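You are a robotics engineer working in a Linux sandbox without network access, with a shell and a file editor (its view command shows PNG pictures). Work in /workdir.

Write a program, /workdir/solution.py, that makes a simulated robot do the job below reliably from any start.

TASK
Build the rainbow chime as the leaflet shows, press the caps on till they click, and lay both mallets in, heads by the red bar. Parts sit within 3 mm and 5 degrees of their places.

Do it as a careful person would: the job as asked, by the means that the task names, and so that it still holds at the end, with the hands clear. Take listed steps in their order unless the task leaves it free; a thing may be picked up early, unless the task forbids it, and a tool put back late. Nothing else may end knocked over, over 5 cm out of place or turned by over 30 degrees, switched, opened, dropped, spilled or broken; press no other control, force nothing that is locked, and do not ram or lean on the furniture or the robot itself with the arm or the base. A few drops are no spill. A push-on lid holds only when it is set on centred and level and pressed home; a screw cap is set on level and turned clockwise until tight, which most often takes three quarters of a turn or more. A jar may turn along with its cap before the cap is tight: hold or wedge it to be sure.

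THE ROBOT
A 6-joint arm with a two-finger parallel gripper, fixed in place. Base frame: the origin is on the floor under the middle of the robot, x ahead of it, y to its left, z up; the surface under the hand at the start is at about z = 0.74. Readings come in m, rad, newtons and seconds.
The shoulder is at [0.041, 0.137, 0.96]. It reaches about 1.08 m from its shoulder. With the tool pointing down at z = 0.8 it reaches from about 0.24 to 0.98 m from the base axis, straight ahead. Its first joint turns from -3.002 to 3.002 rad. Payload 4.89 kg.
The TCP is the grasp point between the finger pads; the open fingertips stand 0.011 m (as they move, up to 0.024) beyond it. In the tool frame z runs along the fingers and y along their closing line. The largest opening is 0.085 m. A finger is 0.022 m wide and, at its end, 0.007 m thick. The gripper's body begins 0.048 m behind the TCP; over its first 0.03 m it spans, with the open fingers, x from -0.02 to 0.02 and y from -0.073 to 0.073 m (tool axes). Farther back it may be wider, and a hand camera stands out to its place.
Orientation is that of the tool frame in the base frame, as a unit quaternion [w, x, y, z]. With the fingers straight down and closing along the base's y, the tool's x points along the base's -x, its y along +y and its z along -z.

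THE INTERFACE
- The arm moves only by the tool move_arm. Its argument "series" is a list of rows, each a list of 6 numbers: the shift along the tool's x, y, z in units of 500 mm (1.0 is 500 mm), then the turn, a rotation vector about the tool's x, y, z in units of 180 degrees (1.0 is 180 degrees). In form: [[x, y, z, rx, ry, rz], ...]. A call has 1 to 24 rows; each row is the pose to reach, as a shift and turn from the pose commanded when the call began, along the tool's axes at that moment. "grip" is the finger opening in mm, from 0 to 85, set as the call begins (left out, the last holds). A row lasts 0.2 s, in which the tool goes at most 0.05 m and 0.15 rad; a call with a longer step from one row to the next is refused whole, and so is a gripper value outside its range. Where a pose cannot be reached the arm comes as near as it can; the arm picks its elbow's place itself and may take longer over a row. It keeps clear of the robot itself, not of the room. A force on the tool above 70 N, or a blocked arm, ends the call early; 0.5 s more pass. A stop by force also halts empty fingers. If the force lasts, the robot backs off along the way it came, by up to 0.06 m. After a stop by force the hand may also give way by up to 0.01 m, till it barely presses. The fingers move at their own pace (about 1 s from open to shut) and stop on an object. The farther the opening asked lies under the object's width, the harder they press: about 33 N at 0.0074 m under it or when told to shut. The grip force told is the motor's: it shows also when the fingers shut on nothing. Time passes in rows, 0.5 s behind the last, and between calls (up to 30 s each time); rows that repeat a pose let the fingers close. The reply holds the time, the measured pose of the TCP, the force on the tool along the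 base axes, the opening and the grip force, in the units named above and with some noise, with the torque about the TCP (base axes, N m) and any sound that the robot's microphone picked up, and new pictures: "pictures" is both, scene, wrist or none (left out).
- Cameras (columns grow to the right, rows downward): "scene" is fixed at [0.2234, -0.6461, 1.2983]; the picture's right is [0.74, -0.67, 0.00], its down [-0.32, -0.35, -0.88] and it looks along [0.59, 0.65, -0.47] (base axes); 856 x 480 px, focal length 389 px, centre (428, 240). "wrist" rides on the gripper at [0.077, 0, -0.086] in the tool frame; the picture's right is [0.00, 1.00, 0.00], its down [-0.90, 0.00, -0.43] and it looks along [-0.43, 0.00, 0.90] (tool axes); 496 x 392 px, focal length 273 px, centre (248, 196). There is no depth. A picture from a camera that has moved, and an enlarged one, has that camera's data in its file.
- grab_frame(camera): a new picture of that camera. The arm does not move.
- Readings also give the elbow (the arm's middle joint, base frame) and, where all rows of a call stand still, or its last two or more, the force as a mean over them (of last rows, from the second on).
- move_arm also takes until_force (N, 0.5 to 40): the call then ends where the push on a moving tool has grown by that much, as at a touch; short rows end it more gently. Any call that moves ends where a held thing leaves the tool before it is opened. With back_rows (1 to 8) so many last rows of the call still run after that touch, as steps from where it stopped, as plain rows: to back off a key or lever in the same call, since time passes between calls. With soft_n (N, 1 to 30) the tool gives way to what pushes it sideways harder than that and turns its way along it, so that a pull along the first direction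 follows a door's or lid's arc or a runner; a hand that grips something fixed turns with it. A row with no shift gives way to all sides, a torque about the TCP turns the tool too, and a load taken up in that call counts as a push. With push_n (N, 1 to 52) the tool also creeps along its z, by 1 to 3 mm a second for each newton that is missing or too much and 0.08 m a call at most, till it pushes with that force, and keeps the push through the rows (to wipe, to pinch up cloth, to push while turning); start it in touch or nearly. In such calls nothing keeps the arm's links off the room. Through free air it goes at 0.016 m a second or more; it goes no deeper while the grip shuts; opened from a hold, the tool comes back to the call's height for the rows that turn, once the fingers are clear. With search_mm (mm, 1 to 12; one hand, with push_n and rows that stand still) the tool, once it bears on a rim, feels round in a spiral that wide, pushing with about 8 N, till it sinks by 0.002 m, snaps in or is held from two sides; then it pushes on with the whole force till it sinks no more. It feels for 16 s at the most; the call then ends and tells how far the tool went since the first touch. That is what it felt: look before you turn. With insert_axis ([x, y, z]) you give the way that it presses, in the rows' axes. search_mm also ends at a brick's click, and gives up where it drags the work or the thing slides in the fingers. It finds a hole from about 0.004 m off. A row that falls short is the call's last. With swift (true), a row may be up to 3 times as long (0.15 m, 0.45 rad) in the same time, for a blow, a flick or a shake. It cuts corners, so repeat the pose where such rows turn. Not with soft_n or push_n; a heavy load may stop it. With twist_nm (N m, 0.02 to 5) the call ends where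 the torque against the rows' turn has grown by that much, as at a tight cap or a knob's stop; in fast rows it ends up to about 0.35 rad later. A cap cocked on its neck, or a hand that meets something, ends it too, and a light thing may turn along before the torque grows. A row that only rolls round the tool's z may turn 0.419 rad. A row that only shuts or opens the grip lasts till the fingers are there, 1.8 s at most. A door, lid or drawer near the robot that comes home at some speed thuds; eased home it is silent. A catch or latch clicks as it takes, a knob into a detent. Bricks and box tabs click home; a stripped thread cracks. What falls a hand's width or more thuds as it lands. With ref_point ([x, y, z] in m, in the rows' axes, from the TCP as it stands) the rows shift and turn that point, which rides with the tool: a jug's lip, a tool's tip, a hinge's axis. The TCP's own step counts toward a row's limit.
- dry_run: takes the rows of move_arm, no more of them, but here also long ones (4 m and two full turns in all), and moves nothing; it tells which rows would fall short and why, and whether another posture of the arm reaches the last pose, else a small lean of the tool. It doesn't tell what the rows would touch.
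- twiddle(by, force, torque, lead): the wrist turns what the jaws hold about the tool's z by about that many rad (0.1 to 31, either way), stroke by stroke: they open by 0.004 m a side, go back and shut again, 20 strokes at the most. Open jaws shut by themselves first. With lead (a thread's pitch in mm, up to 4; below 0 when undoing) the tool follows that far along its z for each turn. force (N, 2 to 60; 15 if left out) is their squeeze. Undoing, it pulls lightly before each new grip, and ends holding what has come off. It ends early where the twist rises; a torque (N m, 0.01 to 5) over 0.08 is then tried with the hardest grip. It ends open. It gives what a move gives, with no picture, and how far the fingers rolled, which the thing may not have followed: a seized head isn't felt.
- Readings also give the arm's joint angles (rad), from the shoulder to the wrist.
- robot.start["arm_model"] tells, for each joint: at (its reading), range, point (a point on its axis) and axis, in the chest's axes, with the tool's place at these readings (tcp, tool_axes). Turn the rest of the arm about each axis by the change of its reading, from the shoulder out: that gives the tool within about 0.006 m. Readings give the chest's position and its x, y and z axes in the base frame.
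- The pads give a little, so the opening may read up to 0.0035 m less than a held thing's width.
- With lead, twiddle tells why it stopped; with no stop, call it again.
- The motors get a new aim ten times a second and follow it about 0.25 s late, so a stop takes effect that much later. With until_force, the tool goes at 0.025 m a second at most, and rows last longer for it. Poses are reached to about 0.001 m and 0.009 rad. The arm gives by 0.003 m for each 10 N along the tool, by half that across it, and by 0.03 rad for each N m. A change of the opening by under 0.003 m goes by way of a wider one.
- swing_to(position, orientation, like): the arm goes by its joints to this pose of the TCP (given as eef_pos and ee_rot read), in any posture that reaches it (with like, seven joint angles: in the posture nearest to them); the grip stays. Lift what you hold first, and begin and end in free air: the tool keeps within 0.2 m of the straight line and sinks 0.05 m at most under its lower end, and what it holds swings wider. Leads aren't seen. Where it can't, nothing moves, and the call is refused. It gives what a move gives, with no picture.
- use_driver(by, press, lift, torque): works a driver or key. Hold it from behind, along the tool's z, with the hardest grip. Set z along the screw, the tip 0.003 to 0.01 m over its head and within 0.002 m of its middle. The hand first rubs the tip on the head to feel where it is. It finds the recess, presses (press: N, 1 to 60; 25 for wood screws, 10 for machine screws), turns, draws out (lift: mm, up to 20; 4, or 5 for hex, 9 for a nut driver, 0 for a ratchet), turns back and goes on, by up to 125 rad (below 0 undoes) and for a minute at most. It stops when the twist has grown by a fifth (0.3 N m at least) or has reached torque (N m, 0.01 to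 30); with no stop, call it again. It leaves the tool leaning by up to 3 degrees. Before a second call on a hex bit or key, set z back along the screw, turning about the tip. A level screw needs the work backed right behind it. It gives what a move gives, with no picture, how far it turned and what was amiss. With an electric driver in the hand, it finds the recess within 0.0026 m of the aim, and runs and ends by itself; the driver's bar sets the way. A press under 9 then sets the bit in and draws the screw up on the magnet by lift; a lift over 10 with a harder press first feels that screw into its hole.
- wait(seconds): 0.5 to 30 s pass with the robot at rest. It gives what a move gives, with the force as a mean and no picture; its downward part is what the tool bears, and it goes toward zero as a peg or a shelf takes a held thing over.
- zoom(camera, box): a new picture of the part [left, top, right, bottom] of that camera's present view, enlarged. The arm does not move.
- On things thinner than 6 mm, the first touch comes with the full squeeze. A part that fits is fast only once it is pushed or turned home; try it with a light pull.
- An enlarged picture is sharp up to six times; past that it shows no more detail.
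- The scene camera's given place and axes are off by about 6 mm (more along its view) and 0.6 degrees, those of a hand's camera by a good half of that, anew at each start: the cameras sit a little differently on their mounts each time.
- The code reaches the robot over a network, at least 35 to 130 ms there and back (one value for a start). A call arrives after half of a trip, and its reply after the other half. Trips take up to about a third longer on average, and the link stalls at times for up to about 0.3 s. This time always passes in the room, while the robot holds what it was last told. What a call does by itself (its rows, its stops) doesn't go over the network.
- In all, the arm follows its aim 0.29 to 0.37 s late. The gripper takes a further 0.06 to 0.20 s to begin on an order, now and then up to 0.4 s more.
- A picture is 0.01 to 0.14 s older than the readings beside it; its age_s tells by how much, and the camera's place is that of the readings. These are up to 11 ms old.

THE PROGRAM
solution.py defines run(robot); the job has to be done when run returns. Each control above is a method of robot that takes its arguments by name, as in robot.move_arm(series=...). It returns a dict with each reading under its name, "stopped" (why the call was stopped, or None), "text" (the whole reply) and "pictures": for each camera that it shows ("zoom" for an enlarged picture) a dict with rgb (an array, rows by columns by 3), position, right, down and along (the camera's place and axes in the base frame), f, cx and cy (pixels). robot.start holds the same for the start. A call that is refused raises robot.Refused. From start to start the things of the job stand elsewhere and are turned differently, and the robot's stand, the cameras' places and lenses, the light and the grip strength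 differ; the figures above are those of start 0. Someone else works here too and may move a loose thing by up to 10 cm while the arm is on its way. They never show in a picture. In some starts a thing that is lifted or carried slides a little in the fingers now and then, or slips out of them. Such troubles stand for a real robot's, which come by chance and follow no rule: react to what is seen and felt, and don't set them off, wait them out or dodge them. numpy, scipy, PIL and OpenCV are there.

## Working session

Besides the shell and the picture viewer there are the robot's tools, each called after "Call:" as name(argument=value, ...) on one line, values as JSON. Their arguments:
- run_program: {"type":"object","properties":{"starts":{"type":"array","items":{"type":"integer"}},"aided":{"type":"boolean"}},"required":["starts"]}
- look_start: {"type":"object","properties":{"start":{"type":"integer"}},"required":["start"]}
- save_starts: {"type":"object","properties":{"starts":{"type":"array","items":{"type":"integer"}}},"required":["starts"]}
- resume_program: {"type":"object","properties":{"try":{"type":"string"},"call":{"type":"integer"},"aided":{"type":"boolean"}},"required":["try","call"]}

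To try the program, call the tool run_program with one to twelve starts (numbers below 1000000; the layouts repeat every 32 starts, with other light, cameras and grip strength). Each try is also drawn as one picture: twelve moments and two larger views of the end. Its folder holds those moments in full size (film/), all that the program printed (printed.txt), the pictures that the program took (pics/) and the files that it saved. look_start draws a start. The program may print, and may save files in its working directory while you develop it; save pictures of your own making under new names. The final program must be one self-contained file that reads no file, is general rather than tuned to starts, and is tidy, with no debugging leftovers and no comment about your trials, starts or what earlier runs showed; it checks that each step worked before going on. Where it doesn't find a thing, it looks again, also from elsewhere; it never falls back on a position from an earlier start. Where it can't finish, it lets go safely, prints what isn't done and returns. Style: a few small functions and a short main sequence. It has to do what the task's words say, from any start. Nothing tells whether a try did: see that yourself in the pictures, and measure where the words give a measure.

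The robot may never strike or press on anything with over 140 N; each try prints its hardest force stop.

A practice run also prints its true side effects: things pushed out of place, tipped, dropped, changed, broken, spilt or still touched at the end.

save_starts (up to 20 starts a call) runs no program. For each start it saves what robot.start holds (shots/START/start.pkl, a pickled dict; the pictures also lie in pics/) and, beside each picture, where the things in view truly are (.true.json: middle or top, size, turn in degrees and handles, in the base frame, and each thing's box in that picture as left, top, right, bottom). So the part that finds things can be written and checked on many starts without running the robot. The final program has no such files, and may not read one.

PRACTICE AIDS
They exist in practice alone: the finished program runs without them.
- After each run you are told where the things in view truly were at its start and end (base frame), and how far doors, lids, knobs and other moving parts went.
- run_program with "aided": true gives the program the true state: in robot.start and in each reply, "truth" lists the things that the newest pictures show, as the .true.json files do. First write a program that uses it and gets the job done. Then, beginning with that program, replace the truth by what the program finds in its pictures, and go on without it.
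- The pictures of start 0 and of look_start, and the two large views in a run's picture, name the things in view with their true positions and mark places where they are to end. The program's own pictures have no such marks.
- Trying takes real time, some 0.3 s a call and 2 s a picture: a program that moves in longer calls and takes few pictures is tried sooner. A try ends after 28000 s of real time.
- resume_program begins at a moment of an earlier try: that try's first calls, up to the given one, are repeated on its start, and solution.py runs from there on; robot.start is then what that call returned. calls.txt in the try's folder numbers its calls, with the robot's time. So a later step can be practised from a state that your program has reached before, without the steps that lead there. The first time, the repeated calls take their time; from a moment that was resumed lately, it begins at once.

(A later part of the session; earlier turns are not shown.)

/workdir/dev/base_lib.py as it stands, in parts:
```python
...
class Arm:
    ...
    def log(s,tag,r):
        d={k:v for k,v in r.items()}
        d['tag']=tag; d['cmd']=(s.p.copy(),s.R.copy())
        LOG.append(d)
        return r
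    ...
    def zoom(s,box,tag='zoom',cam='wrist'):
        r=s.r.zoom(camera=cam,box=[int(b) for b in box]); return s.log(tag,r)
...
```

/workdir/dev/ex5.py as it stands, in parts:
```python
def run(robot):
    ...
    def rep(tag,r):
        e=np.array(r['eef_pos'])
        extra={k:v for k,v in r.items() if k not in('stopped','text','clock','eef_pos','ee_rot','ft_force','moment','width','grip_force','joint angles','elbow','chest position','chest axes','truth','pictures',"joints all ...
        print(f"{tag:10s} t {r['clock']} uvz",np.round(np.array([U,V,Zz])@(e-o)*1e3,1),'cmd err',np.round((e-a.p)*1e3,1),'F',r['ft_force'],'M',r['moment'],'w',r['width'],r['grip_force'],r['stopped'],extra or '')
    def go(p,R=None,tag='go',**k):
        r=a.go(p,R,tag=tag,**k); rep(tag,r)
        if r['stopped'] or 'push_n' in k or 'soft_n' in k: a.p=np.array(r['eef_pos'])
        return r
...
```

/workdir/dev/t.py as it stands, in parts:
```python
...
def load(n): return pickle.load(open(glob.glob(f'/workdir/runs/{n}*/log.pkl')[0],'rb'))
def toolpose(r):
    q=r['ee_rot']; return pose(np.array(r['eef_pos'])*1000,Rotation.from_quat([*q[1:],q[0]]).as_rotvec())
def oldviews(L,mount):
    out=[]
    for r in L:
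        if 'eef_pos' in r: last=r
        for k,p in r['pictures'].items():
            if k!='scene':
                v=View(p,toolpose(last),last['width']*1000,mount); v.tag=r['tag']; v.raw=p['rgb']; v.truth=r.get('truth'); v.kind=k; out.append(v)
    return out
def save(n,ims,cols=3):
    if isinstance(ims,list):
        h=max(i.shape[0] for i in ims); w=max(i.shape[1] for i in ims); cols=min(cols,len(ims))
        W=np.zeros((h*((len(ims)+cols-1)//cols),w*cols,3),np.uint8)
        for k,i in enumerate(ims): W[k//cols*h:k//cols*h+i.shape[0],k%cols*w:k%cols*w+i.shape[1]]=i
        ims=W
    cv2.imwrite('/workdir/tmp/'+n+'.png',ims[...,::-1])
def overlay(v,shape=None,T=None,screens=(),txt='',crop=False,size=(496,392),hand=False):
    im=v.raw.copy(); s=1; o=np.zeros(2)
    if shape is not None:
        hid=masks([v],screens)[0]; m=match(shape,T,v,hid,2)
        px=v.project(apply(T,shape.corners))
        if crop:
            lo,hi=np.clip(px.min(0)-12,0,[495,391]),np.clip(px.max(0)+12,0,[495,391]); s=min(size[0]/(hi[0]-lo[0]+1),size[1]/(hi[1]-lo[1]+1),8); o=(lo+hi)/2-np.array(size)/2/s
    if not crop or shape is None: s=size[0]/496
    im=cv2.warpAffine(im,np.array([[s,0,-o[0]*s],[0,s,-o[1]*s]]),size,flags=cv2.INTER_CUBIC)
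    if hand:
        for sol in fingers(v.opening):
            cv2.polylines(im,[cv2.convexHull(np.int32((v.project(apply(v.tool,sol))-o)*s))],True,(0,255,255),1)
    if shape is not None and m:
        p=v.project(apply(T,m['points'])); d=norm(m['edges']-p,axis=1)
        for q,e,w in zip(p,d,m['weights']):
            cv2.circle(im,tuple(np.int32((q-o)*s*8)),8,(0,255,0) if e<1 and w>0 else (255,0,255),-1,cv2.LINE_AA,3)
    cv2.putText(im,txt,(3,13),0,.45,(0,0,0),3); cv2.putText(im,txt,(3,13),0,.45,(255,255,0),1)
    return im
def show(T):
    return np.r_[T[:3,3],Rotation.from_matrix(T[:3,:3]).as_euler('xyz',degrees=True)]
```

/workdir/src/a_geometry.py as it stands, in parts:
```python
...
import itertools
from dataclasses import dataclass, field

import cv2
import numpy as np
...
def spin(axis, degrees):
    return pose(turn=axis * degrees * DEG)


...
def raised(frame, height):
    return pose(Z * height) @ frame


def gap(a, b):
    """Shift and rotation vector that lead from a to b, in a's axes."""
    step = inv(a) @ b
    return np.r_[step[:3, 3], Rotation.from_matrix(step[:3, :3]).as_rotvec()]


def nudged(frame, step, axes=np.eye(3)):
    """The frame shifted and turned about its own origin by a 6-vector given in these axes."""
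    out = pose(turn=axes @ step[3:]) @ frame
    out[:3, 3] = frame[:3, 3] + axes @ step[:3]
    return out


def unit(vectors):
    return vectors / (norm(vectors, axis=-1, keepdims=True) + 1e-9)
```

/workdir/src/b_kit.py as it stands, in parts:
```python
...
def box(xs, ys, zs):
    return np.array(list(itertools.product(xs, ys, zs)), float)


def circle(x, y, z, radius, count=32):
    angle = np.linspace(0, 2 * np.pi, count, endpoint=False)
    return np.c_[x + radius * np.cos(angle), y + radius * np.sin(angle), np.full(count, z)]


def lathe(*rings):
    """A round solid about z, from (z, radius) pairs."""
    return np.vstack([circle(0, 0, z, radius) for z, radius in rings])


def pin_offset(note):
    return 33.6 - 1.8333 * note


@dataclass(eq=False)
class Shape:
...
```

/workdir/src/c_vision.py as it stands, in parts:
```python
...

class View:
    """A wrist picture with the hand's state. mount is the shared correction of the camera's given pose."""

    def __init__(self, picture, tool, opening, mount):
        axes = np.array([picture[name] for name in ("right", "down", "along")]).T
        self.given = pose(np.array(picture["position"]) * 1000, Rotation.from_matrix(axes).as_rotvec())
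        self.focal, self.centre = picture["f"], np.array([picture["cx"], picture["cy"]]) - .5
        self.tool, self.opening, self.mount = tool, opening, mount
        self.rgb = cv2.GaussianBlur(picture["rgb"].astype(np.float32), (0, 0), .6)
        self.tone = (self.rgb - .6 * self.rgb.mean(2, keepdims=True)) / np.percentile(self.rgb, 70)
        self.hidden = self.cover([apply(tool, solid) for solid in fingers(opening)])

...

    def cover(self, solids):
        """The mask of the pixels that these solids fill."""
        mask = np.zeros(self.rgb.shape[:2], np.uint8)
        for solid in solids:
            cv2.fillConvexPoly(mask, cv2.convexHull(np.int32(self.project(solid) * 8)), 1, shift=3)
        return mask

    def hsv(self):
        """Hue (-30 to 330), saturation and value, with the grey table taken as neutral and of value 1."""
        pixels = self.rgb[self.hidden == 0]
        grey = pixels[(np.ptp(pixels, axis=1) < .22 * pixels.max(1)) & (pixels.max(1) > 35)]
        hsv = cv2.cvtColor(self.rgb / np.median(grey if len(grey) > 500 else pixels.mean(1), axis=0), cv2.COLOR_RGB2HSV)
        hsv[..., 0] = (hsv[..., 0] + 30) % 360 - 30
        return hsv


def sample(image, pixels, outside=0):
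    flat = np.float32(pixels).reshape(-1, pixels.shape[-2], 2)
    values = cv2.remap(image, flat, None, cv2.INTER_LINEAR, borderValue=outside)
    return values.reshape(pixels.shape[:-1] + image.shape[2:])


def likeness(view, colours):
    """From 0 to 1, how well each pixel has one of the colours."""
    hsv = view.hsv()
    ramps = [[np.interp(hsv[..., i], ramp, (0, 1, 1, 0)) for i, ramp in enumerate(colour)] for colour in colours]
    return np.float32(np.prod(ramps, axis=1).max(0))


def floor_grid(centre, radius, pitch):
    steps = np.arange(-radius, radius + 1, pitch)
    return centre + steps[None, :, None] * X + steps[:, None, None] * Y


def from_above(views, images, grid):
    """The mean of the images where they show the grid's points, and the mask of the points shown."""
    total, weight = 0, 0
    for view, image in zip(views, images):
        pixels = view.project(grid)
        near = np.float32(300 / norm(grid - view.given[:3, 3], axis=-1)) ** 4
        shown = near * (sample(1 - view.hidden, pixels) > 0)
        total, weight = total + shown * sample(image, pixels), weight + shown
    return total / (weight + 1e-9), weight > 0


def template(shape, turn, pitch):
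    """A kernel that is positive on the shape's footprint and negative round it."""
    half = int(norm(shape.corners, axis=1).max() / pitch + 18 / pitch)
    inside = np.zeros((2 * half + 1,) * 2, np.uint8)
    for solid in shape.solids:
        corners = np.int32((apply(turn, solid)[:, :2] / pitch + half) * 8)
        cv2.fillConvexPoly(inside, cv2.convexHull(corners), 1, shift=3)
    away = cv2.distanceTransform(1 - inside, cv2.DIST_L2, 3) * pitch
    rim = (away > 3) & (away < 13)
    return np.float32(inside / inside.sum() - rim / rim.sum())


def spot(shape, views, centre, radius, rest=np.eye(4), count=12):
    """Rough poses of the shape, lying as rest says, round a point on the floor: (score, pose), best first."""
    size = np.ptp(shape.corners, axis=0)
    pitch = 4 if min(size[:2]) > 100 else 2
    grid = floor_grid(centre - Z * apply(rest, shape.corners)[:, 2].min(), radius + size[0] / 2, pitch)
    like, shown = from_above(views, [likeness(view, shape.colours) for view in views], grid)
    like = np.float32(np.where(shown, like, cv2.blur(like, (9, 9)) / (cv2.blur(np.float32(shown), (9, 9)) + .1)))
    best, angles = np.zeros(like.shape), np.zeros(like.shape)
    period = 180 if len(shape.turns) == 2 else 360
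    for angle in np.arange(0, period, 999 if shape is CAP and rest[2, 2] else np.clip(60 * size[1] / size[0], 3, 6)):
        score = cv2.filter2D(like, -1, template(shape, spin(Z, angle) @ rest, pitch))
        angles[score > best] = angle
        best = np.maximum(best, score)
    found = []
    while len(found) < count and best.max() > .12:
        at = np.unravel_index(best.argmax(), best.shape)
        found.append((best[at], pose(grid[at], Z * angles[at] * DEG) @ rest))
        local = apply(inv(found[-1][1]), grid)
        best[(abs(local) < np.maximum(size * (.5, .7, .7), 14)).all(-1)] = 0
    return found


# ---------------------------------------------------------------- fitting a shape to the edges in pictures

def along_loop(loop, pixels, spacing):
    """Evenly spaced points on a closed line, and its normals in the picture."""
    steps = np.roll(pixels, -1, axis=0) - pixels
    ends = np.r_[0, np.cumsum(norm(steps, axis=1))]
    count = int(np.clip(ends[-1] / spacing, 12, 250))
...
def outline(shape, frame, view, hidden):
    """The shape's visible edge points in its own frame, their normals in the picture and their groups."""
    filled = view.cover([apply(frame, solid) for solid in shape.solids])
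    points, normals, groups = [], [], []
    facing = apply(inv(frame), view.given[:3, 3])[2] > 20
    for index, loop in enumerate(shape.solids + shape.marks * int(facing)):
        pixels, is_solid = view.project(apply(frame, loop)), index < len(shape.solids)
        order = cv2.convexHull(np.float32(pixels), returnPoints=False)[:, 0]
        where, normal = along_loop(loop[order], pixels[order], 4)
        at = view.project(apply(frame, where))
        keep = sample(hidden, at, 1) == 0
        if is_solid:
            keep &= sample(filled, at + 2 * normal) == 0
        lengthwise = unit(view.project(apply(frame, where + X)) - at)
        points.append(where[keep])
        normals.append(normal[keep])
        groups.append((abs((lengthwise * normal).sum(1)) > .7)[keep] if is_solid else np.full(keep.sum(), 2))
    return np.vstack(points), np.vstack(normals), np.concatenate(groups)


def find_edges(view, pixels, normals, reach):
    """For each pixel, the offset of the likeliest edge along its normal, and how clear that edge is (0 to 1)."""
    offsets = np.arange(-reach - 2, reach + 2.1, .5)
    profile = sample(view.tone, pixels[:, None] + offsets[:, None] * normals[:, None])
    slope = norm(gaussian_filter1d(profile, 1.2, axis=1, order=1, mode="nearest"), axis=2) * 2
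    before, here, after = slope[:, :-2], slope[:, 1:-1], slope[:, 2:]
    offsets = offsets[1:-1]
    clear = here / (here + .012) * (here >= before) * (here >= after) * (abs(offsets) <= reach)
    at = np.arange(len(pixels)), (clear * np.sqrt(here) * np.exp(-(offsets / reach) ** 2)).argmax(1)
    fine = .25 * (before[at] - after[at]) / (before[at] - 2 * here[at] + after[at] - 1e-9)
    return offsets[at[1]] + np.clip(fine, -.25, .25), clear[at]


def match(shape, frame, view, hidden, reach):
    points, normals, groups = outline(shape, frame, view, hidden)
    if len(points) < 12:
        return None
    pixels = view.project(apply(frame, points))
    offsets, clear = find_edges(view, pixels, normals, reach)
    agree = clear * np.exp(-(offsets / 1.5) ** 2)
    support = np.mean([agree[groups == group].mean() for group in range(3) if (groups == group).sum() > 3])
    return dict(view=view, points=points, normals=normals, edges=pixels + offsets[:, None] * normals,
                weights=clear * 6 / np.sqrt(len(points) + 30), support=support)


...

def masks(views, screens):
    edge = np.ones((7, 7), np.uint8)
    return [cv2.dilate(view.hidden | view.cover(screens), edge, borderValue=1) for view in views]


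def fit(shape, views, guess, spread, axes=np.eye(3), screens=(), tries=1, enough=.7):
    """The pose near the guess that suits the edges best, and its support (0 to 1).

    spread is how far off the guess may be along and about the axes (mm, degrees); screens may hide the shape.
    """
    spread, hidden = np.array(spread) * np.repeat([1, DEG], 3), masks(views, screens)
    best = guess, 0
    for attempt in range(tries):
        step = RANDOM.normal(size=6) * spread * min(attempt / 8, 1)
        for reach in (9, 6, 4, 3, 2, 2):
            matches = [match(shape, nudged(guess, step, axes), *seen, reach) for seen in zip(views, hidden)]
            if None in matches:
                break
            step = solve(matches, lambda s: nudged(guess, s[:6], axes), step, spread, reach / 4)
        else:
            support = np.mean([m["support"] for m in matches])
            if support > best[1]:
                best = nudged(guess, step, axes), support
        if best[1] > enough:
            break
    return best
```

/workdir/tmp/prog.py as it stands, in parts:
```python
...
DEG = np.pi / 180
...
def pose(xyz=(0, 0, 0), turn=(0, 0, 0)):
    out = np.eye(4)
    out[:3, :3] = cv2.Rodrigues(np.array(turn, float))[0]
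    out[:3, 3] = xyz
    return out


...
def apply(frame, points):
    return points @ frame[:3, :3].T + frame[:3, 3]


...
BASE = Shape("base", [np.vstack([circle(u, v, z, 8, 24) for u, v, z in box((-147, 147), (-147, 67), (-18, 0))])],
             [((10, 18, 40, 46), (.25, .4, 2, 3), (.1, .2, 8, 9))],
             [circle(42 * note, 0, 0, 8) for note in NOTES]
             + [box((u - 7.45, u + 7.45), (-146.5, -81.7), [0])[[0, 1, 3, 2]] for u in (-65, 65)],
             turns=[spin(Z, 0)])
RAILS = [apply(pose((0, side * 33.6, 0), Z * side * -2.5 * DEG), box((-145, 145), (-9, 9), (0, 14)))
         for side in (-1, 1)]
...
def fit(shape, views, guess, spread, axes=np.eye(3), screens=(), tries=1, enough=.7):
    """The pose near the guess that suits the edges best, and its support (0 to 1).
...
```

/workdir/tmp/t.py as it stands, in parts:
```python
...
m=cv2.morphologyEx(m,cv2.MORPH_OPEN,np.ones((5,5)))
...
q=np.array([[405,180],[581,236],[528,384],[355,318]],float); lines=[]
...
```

View /workdir/tmp/m.png

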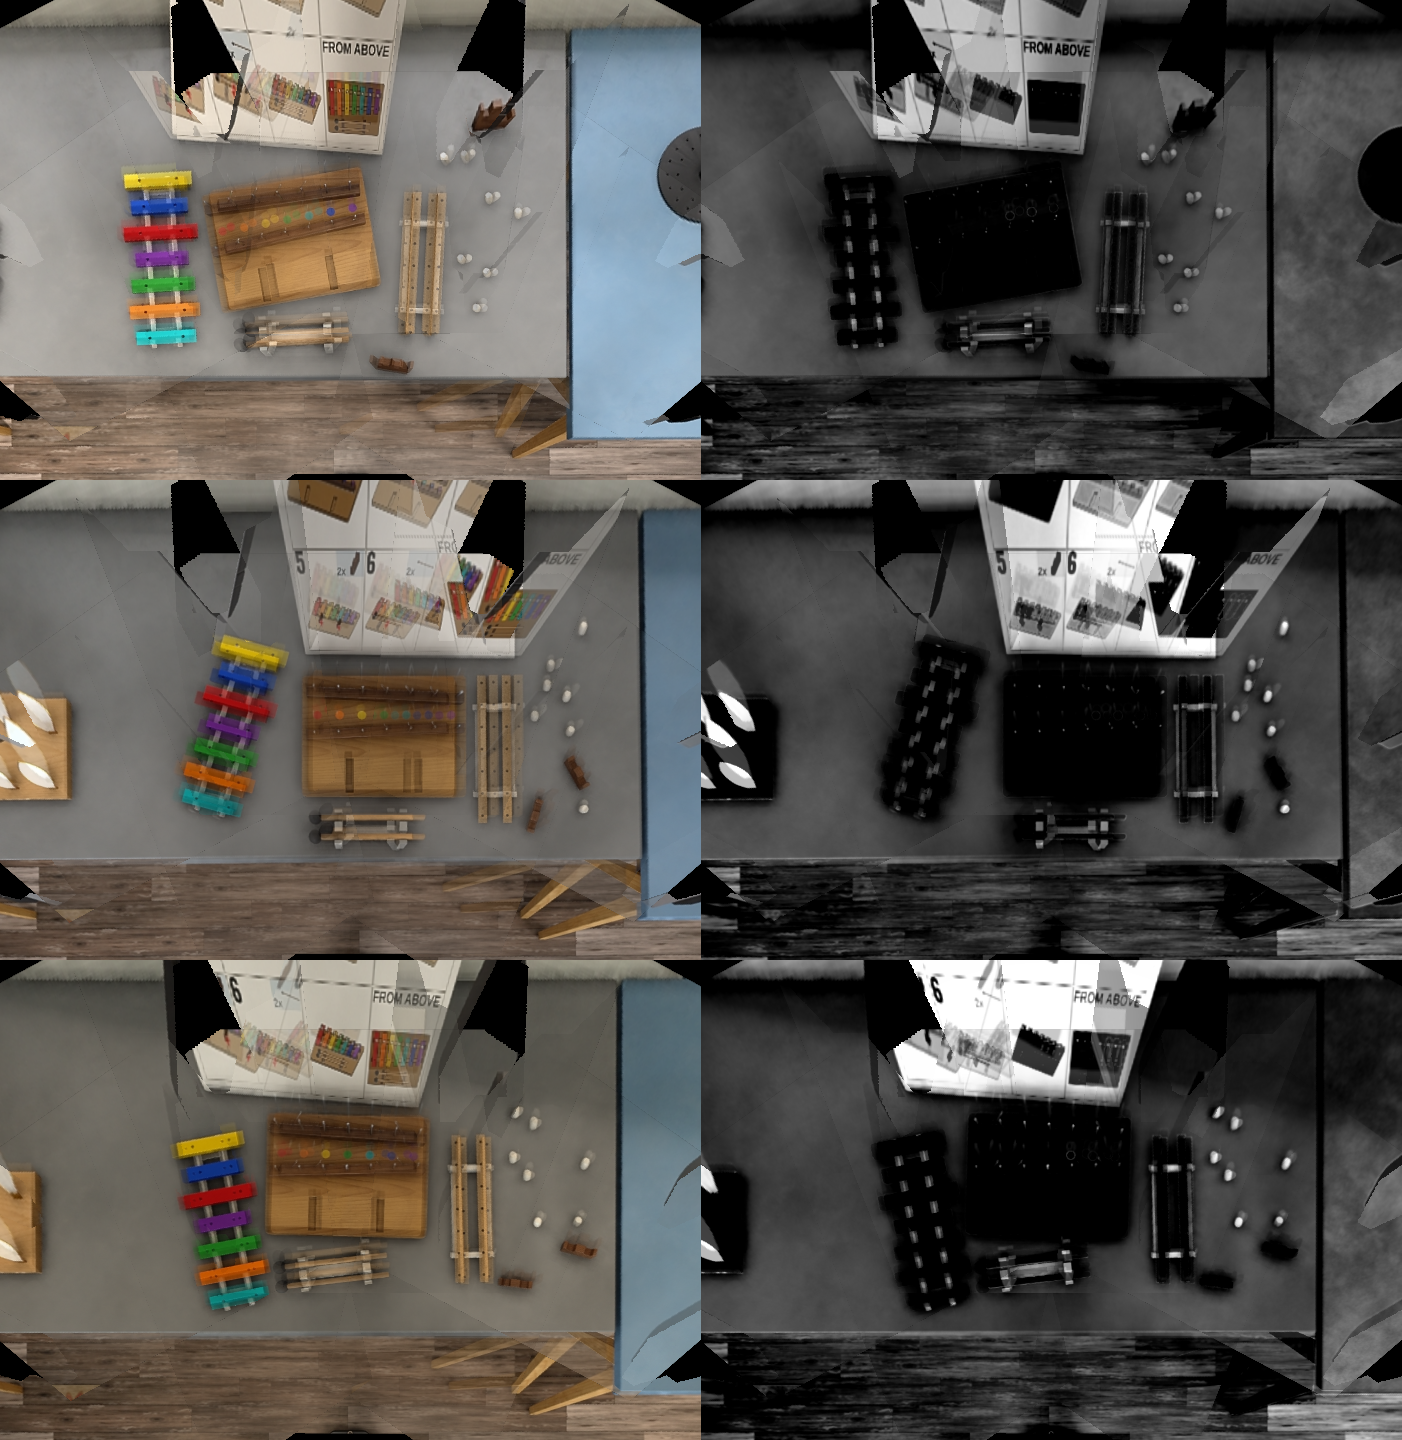

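```bash
cd /workdir/dev; cat > t6.py <<'E'
from t import *
C=np.array([780,0,740.]); ims=[]
for s in (0,2,5,9,12):
    L=pickle.load(open(f'/workdir/runs/006_start{s}/log.pkl','rb'))
    V=[v for v in oldviews(L,np.eye(4))]
    R=[r for r in L if 'wrist' in r['pictures']]
    b=[t for v in V for t in v.truth or [] if t['name']=='chime base'][0]
    T=pose((*np.array(b['centre'][:2])*1000,758),Z*b['yaw']*DEG)@pose((0,40,0))
    print(s,'truth',show(T))
    for v,r in zip(V,R):
        P,sc=fit(BASE,[v],T,(8,8,8,1,1,2),tries=25,screens=[apply(T,x) for x in RAILS])
        p=r['pictures']['wrist']
        print('  ',v.tag,v.tool[:3,3].round(),show(P)-show(T),round(sc,2),p['f'],p['age_s'],r['clock'],(np.array(r['eef_pos'])-r['cmd'][0])*1e3)
        if s in(5,9) and v.tag=='survey' and sc>.3: ims.append(overlay(v,BASE,P,txt=f'{s} {sc:.2f}'))
save('m',ims[:6])
E
python t6.py
```

```text
0 truth [798.61 163.43 758.     0.     0.   -98.  ]
   start [ 538.  201. 1049.] [ 1.66 -2.5   0.64 -0.71 -0.1   0.09] 0.86 273.2 0.036 0.0 [0. 0. 0.]
   survey [ 412. -286. 1058.] [0. 0. 0. 0. 0. 0.] 0 273.2 0.037 3.1 [ 2.32  0.79 -2.1 ]
   survey [ 499.    4. 1062.] [ 3.63 -0.14 -2.56 -0.16  0.31  0.21] 0.86 273.2 0.047 5.5 [-0.6  3.6  2.5]
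   survey [ 407.  285. 1058.] [ 5.03 -2.35  1.57 -0.61 -0.12 -0.06] 0.86 273.2 0.024 7.8 [-2.88 -1.99 -1.5 ]
   survey [ 688.  364. 1061.] [ 3.44 -3.29  1.3  -0.43 -0.36 -0.14] 0.86 273.2 0.024 10.2 [-0.5  -2.59  0.6 ]
   survey [ 782.   -3. 1056.] [-0.82 -2.22  0.47  0.06 -0.25  0.07] 0.88 273.2 0.024 12.7 [ 1.6 -3.3 -3.5]
   survey [ 687. -365. 1057.] [0. 0. 0. 0. 0. 0.] 0 273.2 0.04 15.4 [-1.3   0.89 -2.7 ]
   leaf [740.  68. 969.] [-0.74 -2.63  1.13 -0.09 -0.3   0.04] 0.86 273.2 0.035 18.4 [ 1.  -1.5 -1.2]
   leaf [739.  67. 898.] [-0.84 -2.26  1.05 -0.31 -0.19 -0.12] 0.83 273.2 0.024 19.9 [-0.1 -1.9 -2. ]
   leaf [852.  20. 879.] [ 8.84 -2.2   8.2   0.19 -0.23  0.5 ] 0.66 273.2 0.025 21.6 [ 2.1  0.2 -0.9]
2 truth [729.02 125.4  758.     0.     0.    88.  ]
   start [547. 133. 990.] [ 5.13 -1.47  7.3   0.06 -0.21  0.26] 0.87 273.2 0.043 0.0 [0. 0. 0.]
   survey [ 410. -287. 1060.] [5.25 0.3  4.46 0.12 0.22 0.59] 0.87 273.2 0.022 2.9 [ 0.02 -0.41 -0.3 ]
   survey [ 500.   -0. 1059.] [ 6.35 -0.82  6.98  0.08 -0.42  0.38] 0.87 273.2 0.021 5.2 [ 0.2 -0.  -0.7]
   survey [ 410.  288. 1059.] [ 7.82  2.09  5.1   0.25 -0.4   0.23] 0.86 273.2 0.031 7.5 [ 0.32  0.71 -0.6 ]
   survey [ 689.  365. 1060.] [ 6.89 -0.15  1.34 -0.65 -0.08  0.35] 0.88 273.2 0.03 9.8 [ 0.2  -1.09 -0.1 ]
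   survey [ 781.   -0. 1060.] [ 4.13 -1.46  5.44 -0.33 -0.12  0.29] 0.91 273.2 0.039 12.3 [ 0.6 -0.5  0.2]
   survey [ 688. -366. 1059.] [  9.19 -19.26  -6.8    0.63  -0.19  -3.52] 0.3 273.2 0.021 14.9 [-1.2  -0.31 -0.6 ]
   leaf [749.  23. 970.] [ 1.94 -1.67  6.62 -0.19 -0.16  0.31] 0.91 273.2 0.03 17.7 [ 0.  -0.7  0.5]
   leaf [749.  23. 901.] [-0.31 -1.78  7.1  -0.19 -0.19  0.36] 0.88 273.2 0.029 19.2 [ 0.1 -0.7  0.8]
5 truth [855.39 124.95 758.     0.     0.   -80.  ]
   start [414. 442. 988.] [ 20.93 -18.59 -10.33  -0.15  -1.9   -0.  ] 0.72 273.2 0.014 0.0 [0. 0. 0.]
   survey [ 409. -287. 1057.] [0. 0. 0. 0. 0. 0.] 0 273.2 0.023 4.1 [-0.88  0.19 -3.3 ]
   survey [ 500.    0. 1061.] [-0.51 -3.27  4.41 -0.54 -0.4   0.08] 0.87 273.2 0.038 6.4 [-0.3  0.2  1. ]
   survey [ 410.  286. 1060.] [ 16.62  -8.45 -13.51  -2.83  -0.79  -0.25] 0.83 273.2 0.02 8.7 [ 0.52 -0.39  0.4 ]
   survey [ 690.  365. 1058.] [ 2.03 -6.44  5.88  0.23 -0.76 -0.07] 0.75 273.2 0.013 11.3 [ 1.8  -1.19 -2.  ]
   survey [ 780.    2. 1061.] [-2.57 -4.46  4.62 -0.24 -0.44  0.09] 0.91 273.2 0.038 13.9 [0.4 1.8 0.9]
   survey [ 688. -363. 1060.] [-2.85  1.46  0.57 -0.06 -0.07 -0.14] 0.88 273.2 0.021 16.5 [-0.7   2.99  0.  ]
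   leaf [797.  19. 970.] [-3.84 -3.7   4.24 -0.22 -0.4  -0.01] 0.9 273.2 0.034 19.3 [1.  0.8 0.2]
   leaf [796.  18. 900.] [-4.92 -3.2   3.01 -0.11 -0.21 -0.13] 0.87 273.2 0.014 20.8 [0.1 0.4 0.1]
9 truth [827.99 -60.7  758.     0.     0.   -91.  ]
   start [ 513. -125. 1068.] [ 3.03 -1.1   0.91 -3.01 -0.63  0.7 ] 0.78 273.2 0.023 0.0 [0. 0. 0.]
   survey [ 408. -289. 1059.] [-1.7   6.57 -1.18 -0.17 -0.09  0.82] 0.86 273.2 0.033 1.9 [-1.28 -2.01 -1.2 ]
   survey [ 502.    2. 1061.] [-4.23 -0.27  5.94 -0.87 -0.42  0.86] 0.86 273.2 0.021 4.2 [2.1 2.2 0.8]
   survey [ 409.  288. 1062.] [ 3.12 -9.74  9.01  0.25 -0.14  1.04] 0.81 273.2 0.018 6.6 [-0.68  1.71  1.5 ]
   survey [ 690.  367. 1060.] [ 0.72 -7.03  8.31  0.11  0.32  1.01] 0.86 273.2 0.038 8.9 [1.5  0.61 0.3 ]
   survey [ 779.   -1. 1061.] [-6.41 -3.04  8.49 -0.25 -0.28  0.88] 0.91 273.2 0.015 11.4 [-1.4 -0.7  1.4]
   survey [ 690. -367. 1061.] [-7.36  8.5  -2.56  3.21 -1.49  0.09] 0.76 273.2 0.029 14.1 [ 0.8  -0.41  0.8 ]
   leaf [ 768. -159.  972.] [-8.76 -2.69  5.83 -0.28 -0.41  0.82] 0.9 273.2 0.04 16.0 [-0.4  1.2  1.6]
   leaf [ 769. -161.  899.] [-9.8  -2.57  3.07 -0.42 -0.34  0.63] 0.85 273.2 0.017 17.5 [ 0.6 -1.1 -0.6]
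12 truth [892.98   2.6  758.     0.     0.   -92.  ]
   start [ 478. -407. 1020.] [-10.15  -2.23   9.77  -2.2   -3.02   3.63] 0.74 273.2 0.032 0.0 [0. 0. 0.]
   survey [ 408. -286. 1060.] [ 26.87   8.29 -12.58  -1.04   0.57   1.01] 0.84 273.2 0.029 1.9 [-1.68  0.79  0.4 ]
   survey [ 499.    2. 1062.] [ 9.06  3.72  1.39 -2.81  1.39  1.31] 0.7 273.2 0.034 4.2 [-0.7  1.8  1.6]
   survey [ 408.  287. 1061.] [ 17.59  -0.82 -11.48  -2.98  -0.3   -0.08] 0.83 273.2 0.04 6.4 [-1.38  0.31  0.9 ]
   survey [ 688.  365. 1060.] [ 19.92  -9.9  -16.98   2.9    2.44   1.32] 0.75 273.2 0.045 8.7 [-0.3  -1.49 -0.4 ]
   survey [ 781.   -1. 1060.] [8.04 2.54 4.44 0.31 0.03 0.46] 0.9 273.2 0.032 11.3 [ 1.2 -1.   0.3]
   survey [ 688. -366. 1059.] [10.69  2.28 -0.24  1.23 -0.97  0.09] 0.82 273.2 0.037 13.8 [-1.1  -0.21 -0.7 ]
   leaf [833. -94. 970.] [5.46 2.21 5.28 0.51 0.07 0.52] 0.9 273.2 0.033 16.1 [ 0.3  1.8 -0.1]
   leaf [834. -97. 901.] [-4.46 -0.31  0.47  0.1   1.55  0.24] 0.72 273.2 0.041 17.6 [ 1.3 -0.6  0.6]
```

View /workdir/tmp/m.png

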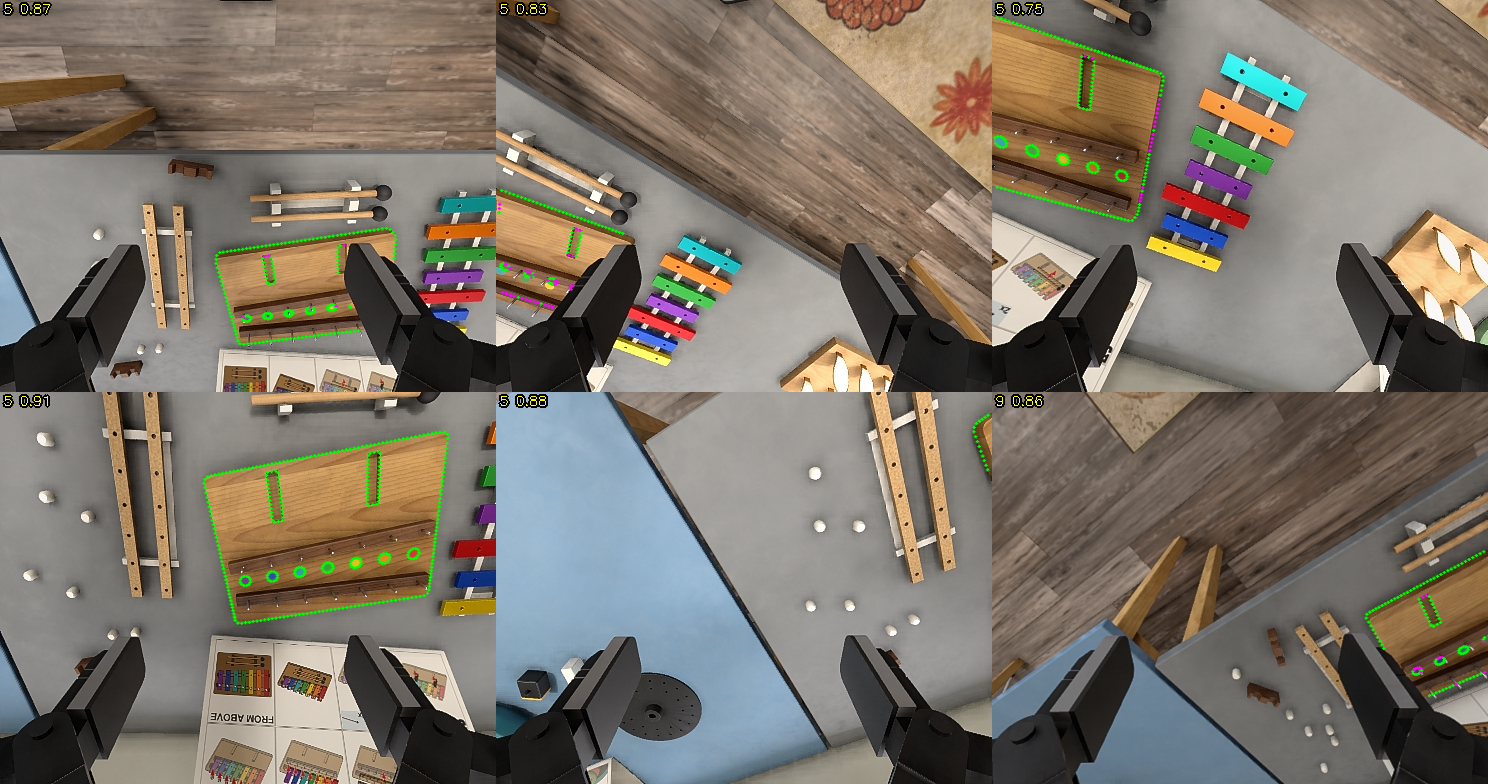

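```bash
cd /workdir; python - <<'E'
import re
s=open('src/b_kit.py').read()
a=s.index('@dataclass'); 
s=s[:a]+'''def both_ways(turns):
    return [spin(Z, angle) @ turn for angle in (0, 180) for turn in turns]


@dataclass(eq=False)
class Shape:
    """A kind of thing, about its middle: x runs along it and z is up."""
    name: str
    solids: list                                 # convex pieces, each a set of corners
    colours: list                                # (hue, saturation, value), each the four corners of a ramp
    marks: list = field(default_factory=list)    # outlines on its upper faces
    turns: list = field(default_factory=list)    # turns in which it fills its place just as well
    jaws: list = field(default_factory=list)     # lines along which the fingers may close on it
    stand: float = 0                             # its usual height over the table
    grip: float = 0                              # where along x it is held
    dip: float = 0                               # how far under its middle the fingertips reach
    entry: float = 0                             # how far it sinks from the first touch to its seat

    @property
    def corners(self):
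        return np.vstack(self.solids)

    @property
    def size(self):
        return np.ptp(self.corners, axis=0)

    def at(self, frame):
        return [apply(frame, solid) for solid in self.solids]


def bar(note, colour, hue, spread):
    half = (121.4 - 6.667 * note) / 2
    paint = ((hue - spread - 6, hue - spread, hue + spread, hue + spread + 6), (.2, .45, 2, 3), (.2, .4, 8, 9))
    return Shape(colour + " bar", [box((-half, half), (-12.5, 12.5), (-4, 4))], [paint],
                 [circle(side * pin_offset(note), 0, 4, 3.1) for side in (-1, 1)],
                 both_ways([np.eye(4)]), [Y], stand=10, dip=4, entry=17)


def rectangle(xs, ys, z):
    return box(xs, ys, [z])[[0, 1, 3, 2]]


NOTES = range(-3, 4)
ANY_HUE = (-99, -98, 400, 401)
PALE_WOOD = ((20, 26, 40, 46), (.15, .3, .55, .7), (.4, .8, 8, 9))
DARK_WOOD = ((2, 10, 26, 31), (.2, .35, 2, 3), (.05, .15, 1.1, 1.4))
ANY_WOOD = ((10, 18, 40, 46), (.25, .4, 2, 3), (.1, .2, 8, 9))
WHITE = (ANY_HUE, (-2, -1, .25, .4), (.7, 1.9, 8, 9))
BLACK = (ANY_HUE, (-2, -1, .25, .4), (-2, -1, .5, .7))
GREY = (ANY_HUE, (-2, -1, .17, .27), (-2, -1, 1.25, 1.5))
TEETH = [((-11.5, 11.5), (-8.5, 8.5)), ((22.5, 31.75), (24.8, 31.75)), ((-31.75, -22.5), (-31.75, -24.8))]

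BARS = [bar(note, *paint) for note, paint in zip(NOTES, [
    ("red", 0, 9), ("orange", 27, 8), ("yellow", 52, 8), ("green", 120, 25),
    ("teal", 181, 14), ("blue", 223, 14), ("purple", 282, 20)])]
STRIP = Shape("cork strip", [box((-140, 140), (-8, 8), (-4, 4))], [PALE_WOOD],
              [circle(42.04 * note, 0, 4, 2.8) for note in NOTES],
              both_ways([spin(X, angle) for angle in (0, -4, 4)]), [Y], stand=10, dip=2.5, entry=25)
CAP = Shape("cap", [lathe((-7.5, 7.5), (4.5, 7.5), (7.5, 5))], [WHITE], [circle(0, 0, 7.5, 5)],
            [spin(Z, angle) for angle in range(0, 360, 15)], circle(0, 0, 0, 1, 24)[:12], dip=5, entry=7.5)
CRADLE = Shape("cradle", [box((-31.75, 31.75), (-6.8, 6.8), (-13.75, 5.45))]
               + [np.vstack([box(foot, (-6.8, 6.8), [5.45]), box(top, (-6.8, 6.8), [13.75])]) for foot, top in TEETH],
               [DARK_WOOD], [rectangle(top, (-6.8, 6.8), 13.75) for _, top in TEETH],
               both_ways([np.eye(4)]), [Y, X], dip=2.5, entry=8)
MALLET = Shape("mallet", [apply(spin(Y, 90), lathe((-84, 5), (107.5, 5))),
                          apply(pose((-95.5, 0, 0)), lathe(*circle(0, 0, 0, 12, 24)[:13, :2]))],
               [PALE_WOOD, BLACK], [], [spin(X, angle) for angle in range(-30, 31, 10)], [Y],
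               stand=12, grip=-20, dip=7, entry=10)
BASE = Shape("base", [np.vstack([circle(u, v, z, 8, 24) for u, v, z in box((-147, 147), (-147, 67), (-18, 0))])],
             [ANY_WOOD], [circle(42 * note, 0, 0, 8) for note in NOTES]
             + [rectangle((u - 7.45, u + 7.45), (-146.5, -81.7), 0) for u in (-65, 65)])
RAIL = Shape("rail", [box((-145, 145), (-9, 9), (-7, 7))], [])
PIN = Shape("pin", [box((-2, 2), (-2, 2), (-17, 0))], [])

# Places in the base's frame: the origin is its green dot, x runs from red to purple and y to the tall pins.
ROWS = [pose((0, side * 33.6, 0), Z * side * -2.5 * DEG) for side in (1, -1)]
FIXTURES = [(RAIL, raised(row, 7)) for row in ROWS] + [
    (PIN, pose((42 * note, side * pin_offset(note), 35 + 4 * side))) for note in NOTES for side in (1, -1)]
STEPS = [[(STRIP, raised(row, 18)) for row in ROWS],
         [(shape, pose((42 * note, 0, 26), Z * 90 * DEG)) for note, shape in zip(NOTES, BARS)],
         [(CAP, pose((42 * note, pin_offset(note), 39))) for note in NOTES],
         [(CRADLE, pose((u, -114.1, 5.75), Z * 90 * DEG)) for u in (-65, 65)],
         [(MALLET, pose((-7.5, v, 16.2))) for v in (-97, -131)]]

# The rest of the hand, in the tool frame: body, camera, its bracket and the wrist.
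BODY = [box((-38, 38), (-45, 45), (-150, -70)), box((58, 100), (-18, 18), (-118, -76)),
        box((0, 80), (-15, 15), (-118, -90)), box((-50, 50), (-50, 50), (-290, -150))]


def fingertip(opening):
    """How far the fingertips stand beyond the TCP."""
    return np.sqrt(57.15 ** 2 - (opening / 2 - 4.9) ** 2) - 33.4


def fingers(opening):
    """The fingers as boxes in the tool frame, from the pads back to the hand's body."""
    y, z = opening / 2, fingertip(opening)
    one = [box((-11, 11), (y, y + 7), (z - 38, z)), box((-7.5, 7.5), (y + 7, y + 15), (z - 38, z - 12)),
           box((-13, 13), (y + 1, y + 19), (-70, z - 40)), box((-8, 8), (y + 10, min(y + 44, 73)), (-70, z - 39)),
           box((-20, 20), (8, 73), (-80, -48))]
    return one + [solid * (1, -1, 1) for solid in one]
'''
open('src/b_kit.py','w').write(s)

s=open('src/c_vision.py').read()
a=s.index('class View'); b=s.index('    def cover(')
s=s[:a]+'''def camera_turn(picture):
    return Rotation.from_matrix(np.array([picture[name] for name in ("right", "down", "along")]).T).as_rotvec()


class View:
    """A wrist picture with the hand's state. mount, shared by all views, leads from the TCP to the camera."""

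    def __init__(self, picture, tool, opening, mount):
        self.given = pose(tool[:3, 3], camera_turn(picture))
        self.focal, self.centre = picture["f"], np.array([picture["cx"], picture["cy"]]) - .5
        self.tool, self.opening, self.mount = tool, opening, mount
        self.rgb = cv2.GaussianBlur(picture["rgb"].astype(np.float32), (0, 0), .6)
        self.tone = (self.rgb - .6 * self.rgb.mean(2, keepdims=True)) / np.percentile(self.rgb, 70)
        self.raw = picture["rgb"]  #D

    @property
    def eye(self):
        return (self.given @ self.mount)[:3, 3]

    def project(self, points, step=np.zeros(6)):
        local = apply(inv(self.given @ self.mount @ pose(step[:3], step[3:])), points)
        return local[..., :2] / np.maximum(local[..., 2:], 5) * self.focal + self.centre

    def hidden(self, screens=()):
        """The mask of the pixels on or near the fingers, the screens and the picture's rim."""
        solids = [apply(self.tool, solid) for solid in fingers(self.opening)] + list(screens)
        return cv2.dilate(self.cover(solids), np.ones((7, 7), np.uint8), borderValue=1)

'''+s[b:]
s=s.replace("self.rgb[self.hidden == 0]","self.rgb[self.hidden() == 0]").replace("view.given[:3, 3]","view.eye").replace("sample(1 - view.hidden, pixels)","sample(1 - view.hidden(), pixels)")
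s=s.replace("view.cover([apply(frame, solid) for solid in shape.solids])","view.cover(shape.at(frame))")
a=s.index('def template('); b=s.index('# ---------------------------------------------------------------- fitting')
s=s[:a]+'''def template(shape, turn, pitch):
    """Masks, with the shape's origin in the middle, of its footprint and of the rim round that."""
    half = int(norm(shape.corners, axis=1).max() / pitch + 16 / pitch)
    inside = np.zeros((2 * half + 1,) * 2, np.uint8)
    for solid in shape.at(turn):
        cv2.fillConvexPoly(inside, cv2.convexHull(np.int32((solid[:, :2] / pitch + half) * 8)), 1, shift=3)
    away = cv2.distanceTransform(1 - inside, cv2.DIST_L2, 3) * pitch
    return inside > 0, (away > 3) & (away < 13)


def contrast(shape, turn, pitch, maps, at):
    """How well the shape stands out at a cell: in its own colours, unlike each side of its rim, on the table."""
    inside, rim = template(shape, turn, pitch)
    *likes, grey = [cv2.getRectSubPix(image, inside.shape, (float(at[1]), float(at[0]))) for image in maps]
    local = apply(inv(turn), floor_grid(0, len(inside) // 2 * pitch, pitch)) - shape.corners.mean(0) * Y
    side = np.where(abs(local[..., 0]) - shape.size[0] / 2 > abs(local[..., 1]) - shape.size[1] / 2,
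                    2 * np.sign(local[..., 0]), np.sign(local[..., 1]))
    like = np.max(likes, axis=0)
    around = [like[rim & (side == which)].mean() for which in (-2, -1, 1, 2) if (rim & (side == which)).any()]
    own = likes[0][inside].mean()
    if shape is MALLET:
        own = min(likes[0][inside & (local[..., 0] > -80)].mean(), likes[1][inside & (local[..., 0] < -84)].mean())
    return (own - (np.mean(around) + max(around)) / 2) * (.4 + .6 * grey[rim].mean())


def spot(shape, views, centre, radius, rest=np.eye(4)):
    """Rough poses of the shape, lying as rest says, round a point on its floor: (score, pose), best first."""
    pitch = 4 if shape is BASE else 2
    radius = (radius + shape.size[0] / 2) // pitch * pitch
    grid = floor_grid(centre - Z * apply(rest, shape.corners)[:, 2].min(), radius, pitch)
    maps = [from_above(views, [likeness(view, colour) for view in views], grid) for colour in shape.colours + [GREY]]
    like = np.max(maps[:-1], axis=0)
    best, angles = np.zeros(like.shape), np.zeros(like.shape)
    step = 360 if shape is CAP else np.clip(60 * shape.size[1] / shape.size[0], 3, 6)
    for angle in np.arange(0, 360 if shape in (MALLET, BASE) else 180, step):
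        inside, rim = template(shape, spin(Z, angle) @ rest, pitch)
        score = cv2.filter2D(like, -1, np.float32(inside / inside.sum() - rim / rim.sum()))
        angles[score > best] = angle
        best = np.maximum(best, score)
    found = []
    while len(found) < (80 if shape is CAP else 16) and best.max() > .1:
        at = np.unravel_index(best.argmax(), best.shape)
        turn = spin(Z, angles[at]) @ rest
        found.append((contrast(shape, turn, pitch, maps, at), pose(grid[at]) @ turn))
        best[(abs(apply(inv(found[-1][1]), grid)) < np.maximum(shape.size * (.5, .7, .7), 14)).all(-1)] = 0
    return sorted([item for item in found if item[0] > .08], key=lambda item: -item[0])


'''+s[b:]
s=s.replace('''def likeness(view, colours):
    """From 0 to 1, how well each pixel has one of the colours."""
    hsv = view.hsv()
    ramps = [[np.interp(hsv[..., i], ramp, (0, 1, 1, 0)) for i, ramp in enumerate(colour)] for colour in colours]
    return np.float32(np.prod(ramps, axis=1).max(0))''','''def likeness(view, colour):
    """From 0 to 1, how well each pixel has the colour."""
    return np.float32(np.prod([np.interp(view.hsv[..., i], ramp, (0, 1, 1, 0)) for i, ramp in enumerate(colour)], axis=0))''')
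s=s.replace("    def hsv(self):","    @cached_property\n    def hsv(self):")
s=s.replace('''"""The mean of the images where they show the grid's points, and the mask of the points shown."""''','''"""The images laid on the grid's points, the nearest view counting most; 0 where none shows a point."""''')
s=s.replace("return total / (weight + 1e-9), weight > 0","return np.float32(total / (weight + 1e-9))")
a=s.index('def masks('); b=s.index('def fit(')
s=s[:a]+s[b:]
s=s.replace("masks(views, screens)","[view.hidden(screens) for view in views]")
s=s.replace("here / (here + .012)","here / (here + .02)").replace("np.exp(-(offsets / 1.5) ** 2)","np.exp(-(offsets / 1.3) ** 2)")
s=s.replace('''            support = np.mean([m["support"] for m in matches])
''','''            matches = [match(shape, nudged(guess, step, axes), *seen, 5) for seen in zip(views, hidden)]
            support = np.mean([m["support"] if m else 0 for m in matches])
''')
open('src/c_vision.py','w').write(s)
s=open('src/a_geometry.py').read()
s=s.replace("from dataclasses import dataclass, field\n","from dataclasses import dataclass, field\nfrom functools import cached_property\n")
open('src/a_geometry.py','w').write(s)
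s=open('dev/t.py').read()
s=s.replace("hid=masks([v],screens)[0]","hid=v.hidden(screens)")
s=s.replace("def oldviews(L,mount):\n    out=[]","def oldviews(L,mount):\n    p=L[0]['pictures']['wrist']; mount=pose(pose(turn=camera_turn(p))[:3,:3].T@(np.array(p['position'])-L[0]['eef_pos'])*1000)@mount\n    out=[]")
open('dev/t.py','w').write(s)
E
cat > src/d_arm.py <<'E'


# ---------------------------------------------------------------- the arm

SHOULDER = np.array([60, 0, 960])
TABLE = 740
DOWN = spin(Y, 180)


def posture(tool):
    """For a tool pose: how far the arm is stretched, the height of its wrist and the roll of its last joint."""
    wrist = tool[:3, 3] - 242 * tool[:3, 2]
    link = unit(np.cross(tool[:3, 2], np.cross(Z, wrist - SHOULDER)))
    knuckle = wrist - 100 * link
    return norm(knuckle - SHOULDER), knuckle[2], np.arctan2(tool[:3, 1] @ link, -tool[:3, 0] @ link)


def reachable(tool):
    stretch, height, roll = posture(tool)
    return 330 < stretch < 824 and height > TABLE + 125 and abs(roll) < 165 * DEG


def drawn_in(tool):
    """The pose, drawn toward the robot as far as the arm's length demands."""
    while posture(tool)[0] > 826:
        tool = pose(2 * unit((SHOULDER - tool[:3, 3]) * (1, 1, 0))) @ tool
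    return tool


def between(a, b, shares):
    """Poses on the way from a to b, rolling the way that the last joint can go."""
    def parts(tool):
        axis = np.cross(-Z, tool[:3, 2])
        tilt = unit(axis) * np.arctan2(norm(axis), -tool[2, 2])
        level = pose(turn=-tilt) @ tool @ DOWN
        ahead = np.arctan2(tool[1, 3], tool[0, 3] - SHOULDER[0]) + posture(tool)[2]
        return np.r_[tool[:3, 3], tilt, ahead + (np.arctan2(level[1, 0], level[0, 0]) - ahead + np.pi) % (2 * np.pi) - np.pi]
    mixed = parts(a) + np.outer(shares, parts(b) - parts(a))
    return [pose(row[:3], row[3:6]) @ pose(turn=Z * row[6]) @ DOWN for row in mixed]


def in_steps(poses, stride):
    """The way through the poses, cut into rows of at most stride mm and 0.13 rad."""
    rows = []
    for a, b in zip(poses, poses[1:]):
        count = int(max(norm(gap(a, b)[:3]) / stride, norm(gap(a, b)[3:]) / .13) + .999)
        rows += between(a, b, np.arange(1, count + 1) / max(count, 1))
    return rows or poses[-1:]


class Arm:
    """Drives the robot by poses in the base frame. aim is the commanded pose, tool the measured one."""

    def __init__(self, robot):
        self.robot, self.heard, self.stopped = robot, "", False
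        self.read(robot.start)
        self.aim = self.tool
        picture = robot.start["pictures"]["wrist"]
        turn = pose(turn=camera_turn(picture))
        self.mount = pose(turn[:3, :3].T @ (np.array(picture["position"]) * 1000 - self.tool[:3, 3]))
        self.eye_turn = inv(self.tool) @ pose(self.tool[:3, 3]) @ turn
        self.focal, self.frame = picture["f"], np.array(picture["rgb"].shape[1::-1])

    def read(self, reply):
        self.tool = pose(np.array(reply["eef_pos"]) * 1000, Rotation.from_quat(np.roll(reply["ee_rot"], -1)).as_rotvec())
        self.opening, self.squeeze = reply["width"] * 1000, reply["grip_force"]
        self.force = np.array(reply["ft_force"])
        self.heard += str(reply.get("heard", ""))

    def follow(self, rows, **options):
        """Run through the poses. Returns False if the robot stopped on the way."""
        for first in range(0, len(rows), 24):
            chunk = rows[first:first + 24]
            series = [(gap(self.aim, row) / np.repeat([500, np.pi], 3)).tolist() for row in chunk]
            reply = self.robot.move_arm(series=series, **options)
            self.read(reply)
            if reply["stopped"] or norm(gap(self.tool, chunk[-1])[:3]) > 15:
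                self.aim = min(in_steps([self.aim] + chunk, .25), key=lambda row: norm(row[:3, 3] - self.tool[:3, 3]))
                if norm(gap(self.aim, self.tool)[:3]) > 5:
                    self.aim = self.tool
                return False
            self.aim = chunk[-1]
        return True

    def move(self, *poses, stride=42, **options):
        rows = [drawn_in(row) for row in in_steps([self.aim, *poses], stride)]
        return self.follow(rows + rows[-1:], **options)

    def creep(self, tool, force, speed):
        """Go straight to the pose at this speed (mm/s), unless the push grows by force (N) first."""
        return self.follow(in_steps([self.aim, tool], speed / 5), until_force=force)

    def settle(self, tool, arm_length=30):
        """Correct the pose until points up to arm_length from the TCP are where they should be."""
        for _ in range(4):
            miss = gap(self.tool, tool)
            if norm(miss[:3]) + norm(miss[3:]) * arm_length < .9:
                break
            self.aim = nudged(self.aim, gap(self.aim, self.tool) / 2, self.aim[:3, :3])
            self.move(tool, stride=1)

    def grip(self, opening):
        self.follow([self.aim], grip=float(opening))

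    def picture(self, corners=None):
        """A new wrist view, enlarged on these points if they are given and small in the picture."""
        if corners is not None:
            local = apply(inv(self.tool @ self.eye_turn @ self.mount), corners)
            pixels = local[:, :2] / local[:, 2:] * self.focal + self.frame / 2
            size = self.frame * max(1 / 5, ((np.ptp(pixels, axis=0) + 36) / self.frame).max())
            if size[0] < .7 * self.frame[0]:
                corner = np.clip((pixels.min(0) + pixels.max(0) - size) / 2, 0, self.frame - size)
                reply = self.robot.zoom(camera="wrist", box=[int(edge) for edge in (*corner, *(corner + size))])
                return View(reply["pictures"]["zoom"], self.tool, self.opening, self.mount)
        return View(self.robot.grab_frame(camera="wrist")["pictures"]["wrist"], self.tool, self.opening, self.mount)
E
cat > dev/t7.py <<'E'
from t import *
# analytic posture against recorded joints
for n in ('007','003'):
    L=[r for r in load(n) if 'eef_pos' in r]
    P=np.array([posture(toolpose(r)) for r in L]); q=np.array([r['joint angles'] for r in L])
    print(n,'roll-q6',np.degrees(abs(P[:,2]-q[:,6]).max()),np.degrees(abs(P[:,2]+q[:,6]).max()),'stretch max',P[:,0].max())
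    i=np.argsort(-P[:,0])[:3]; print(P[i,0],q[i,3],[toolpose(L[k])[:3,3] for k in i])
    print(np.polyfit(np.cos(q[:,3]),P[:,0]**2,1))
a=pose((700,-200,860))@spin(Z,130)@DOWN; b=pose((700,200,860))@spin(Z,-130)@DOWN@spin(Y,20)
print(np.degrees([posture(x)[2] for x in in_steps([a,b],42)]).round(), abs(in_steps([a,b],42)[-1]-b).max())
E
cd dev; python t7.py
```

```text
007 roll-q6 15.245880412037144 239.18738736803735 stretch max 818.4967356442586
[818.5  814.34 808.99] [0.28 0.35 0.42] [array([ 925.7, -261.6,  871.2]), array([ 922.7, -261.6,  862.1]), array([ 926.8, -259.9,  799. ])]
[334213.37 349454.24]
003 roll-q6 14.94774982109915 238.31283661699413 stretch max 764.9590791249672
[764.96 761.56 755.28] [0.79 0.81 0.85] [array([ 847.9, -323.8,  848.9]), array([ 846.4, -321.5,  848.7]), array([ 847. , -323.7,  798.6])]
[334349.4  349473.61]
[-178.  151.  120.   89.   59.   28.   -3.  -33.  -63.  -94. -124. -155.  175.  145.] 9.590503946554918e-10
```

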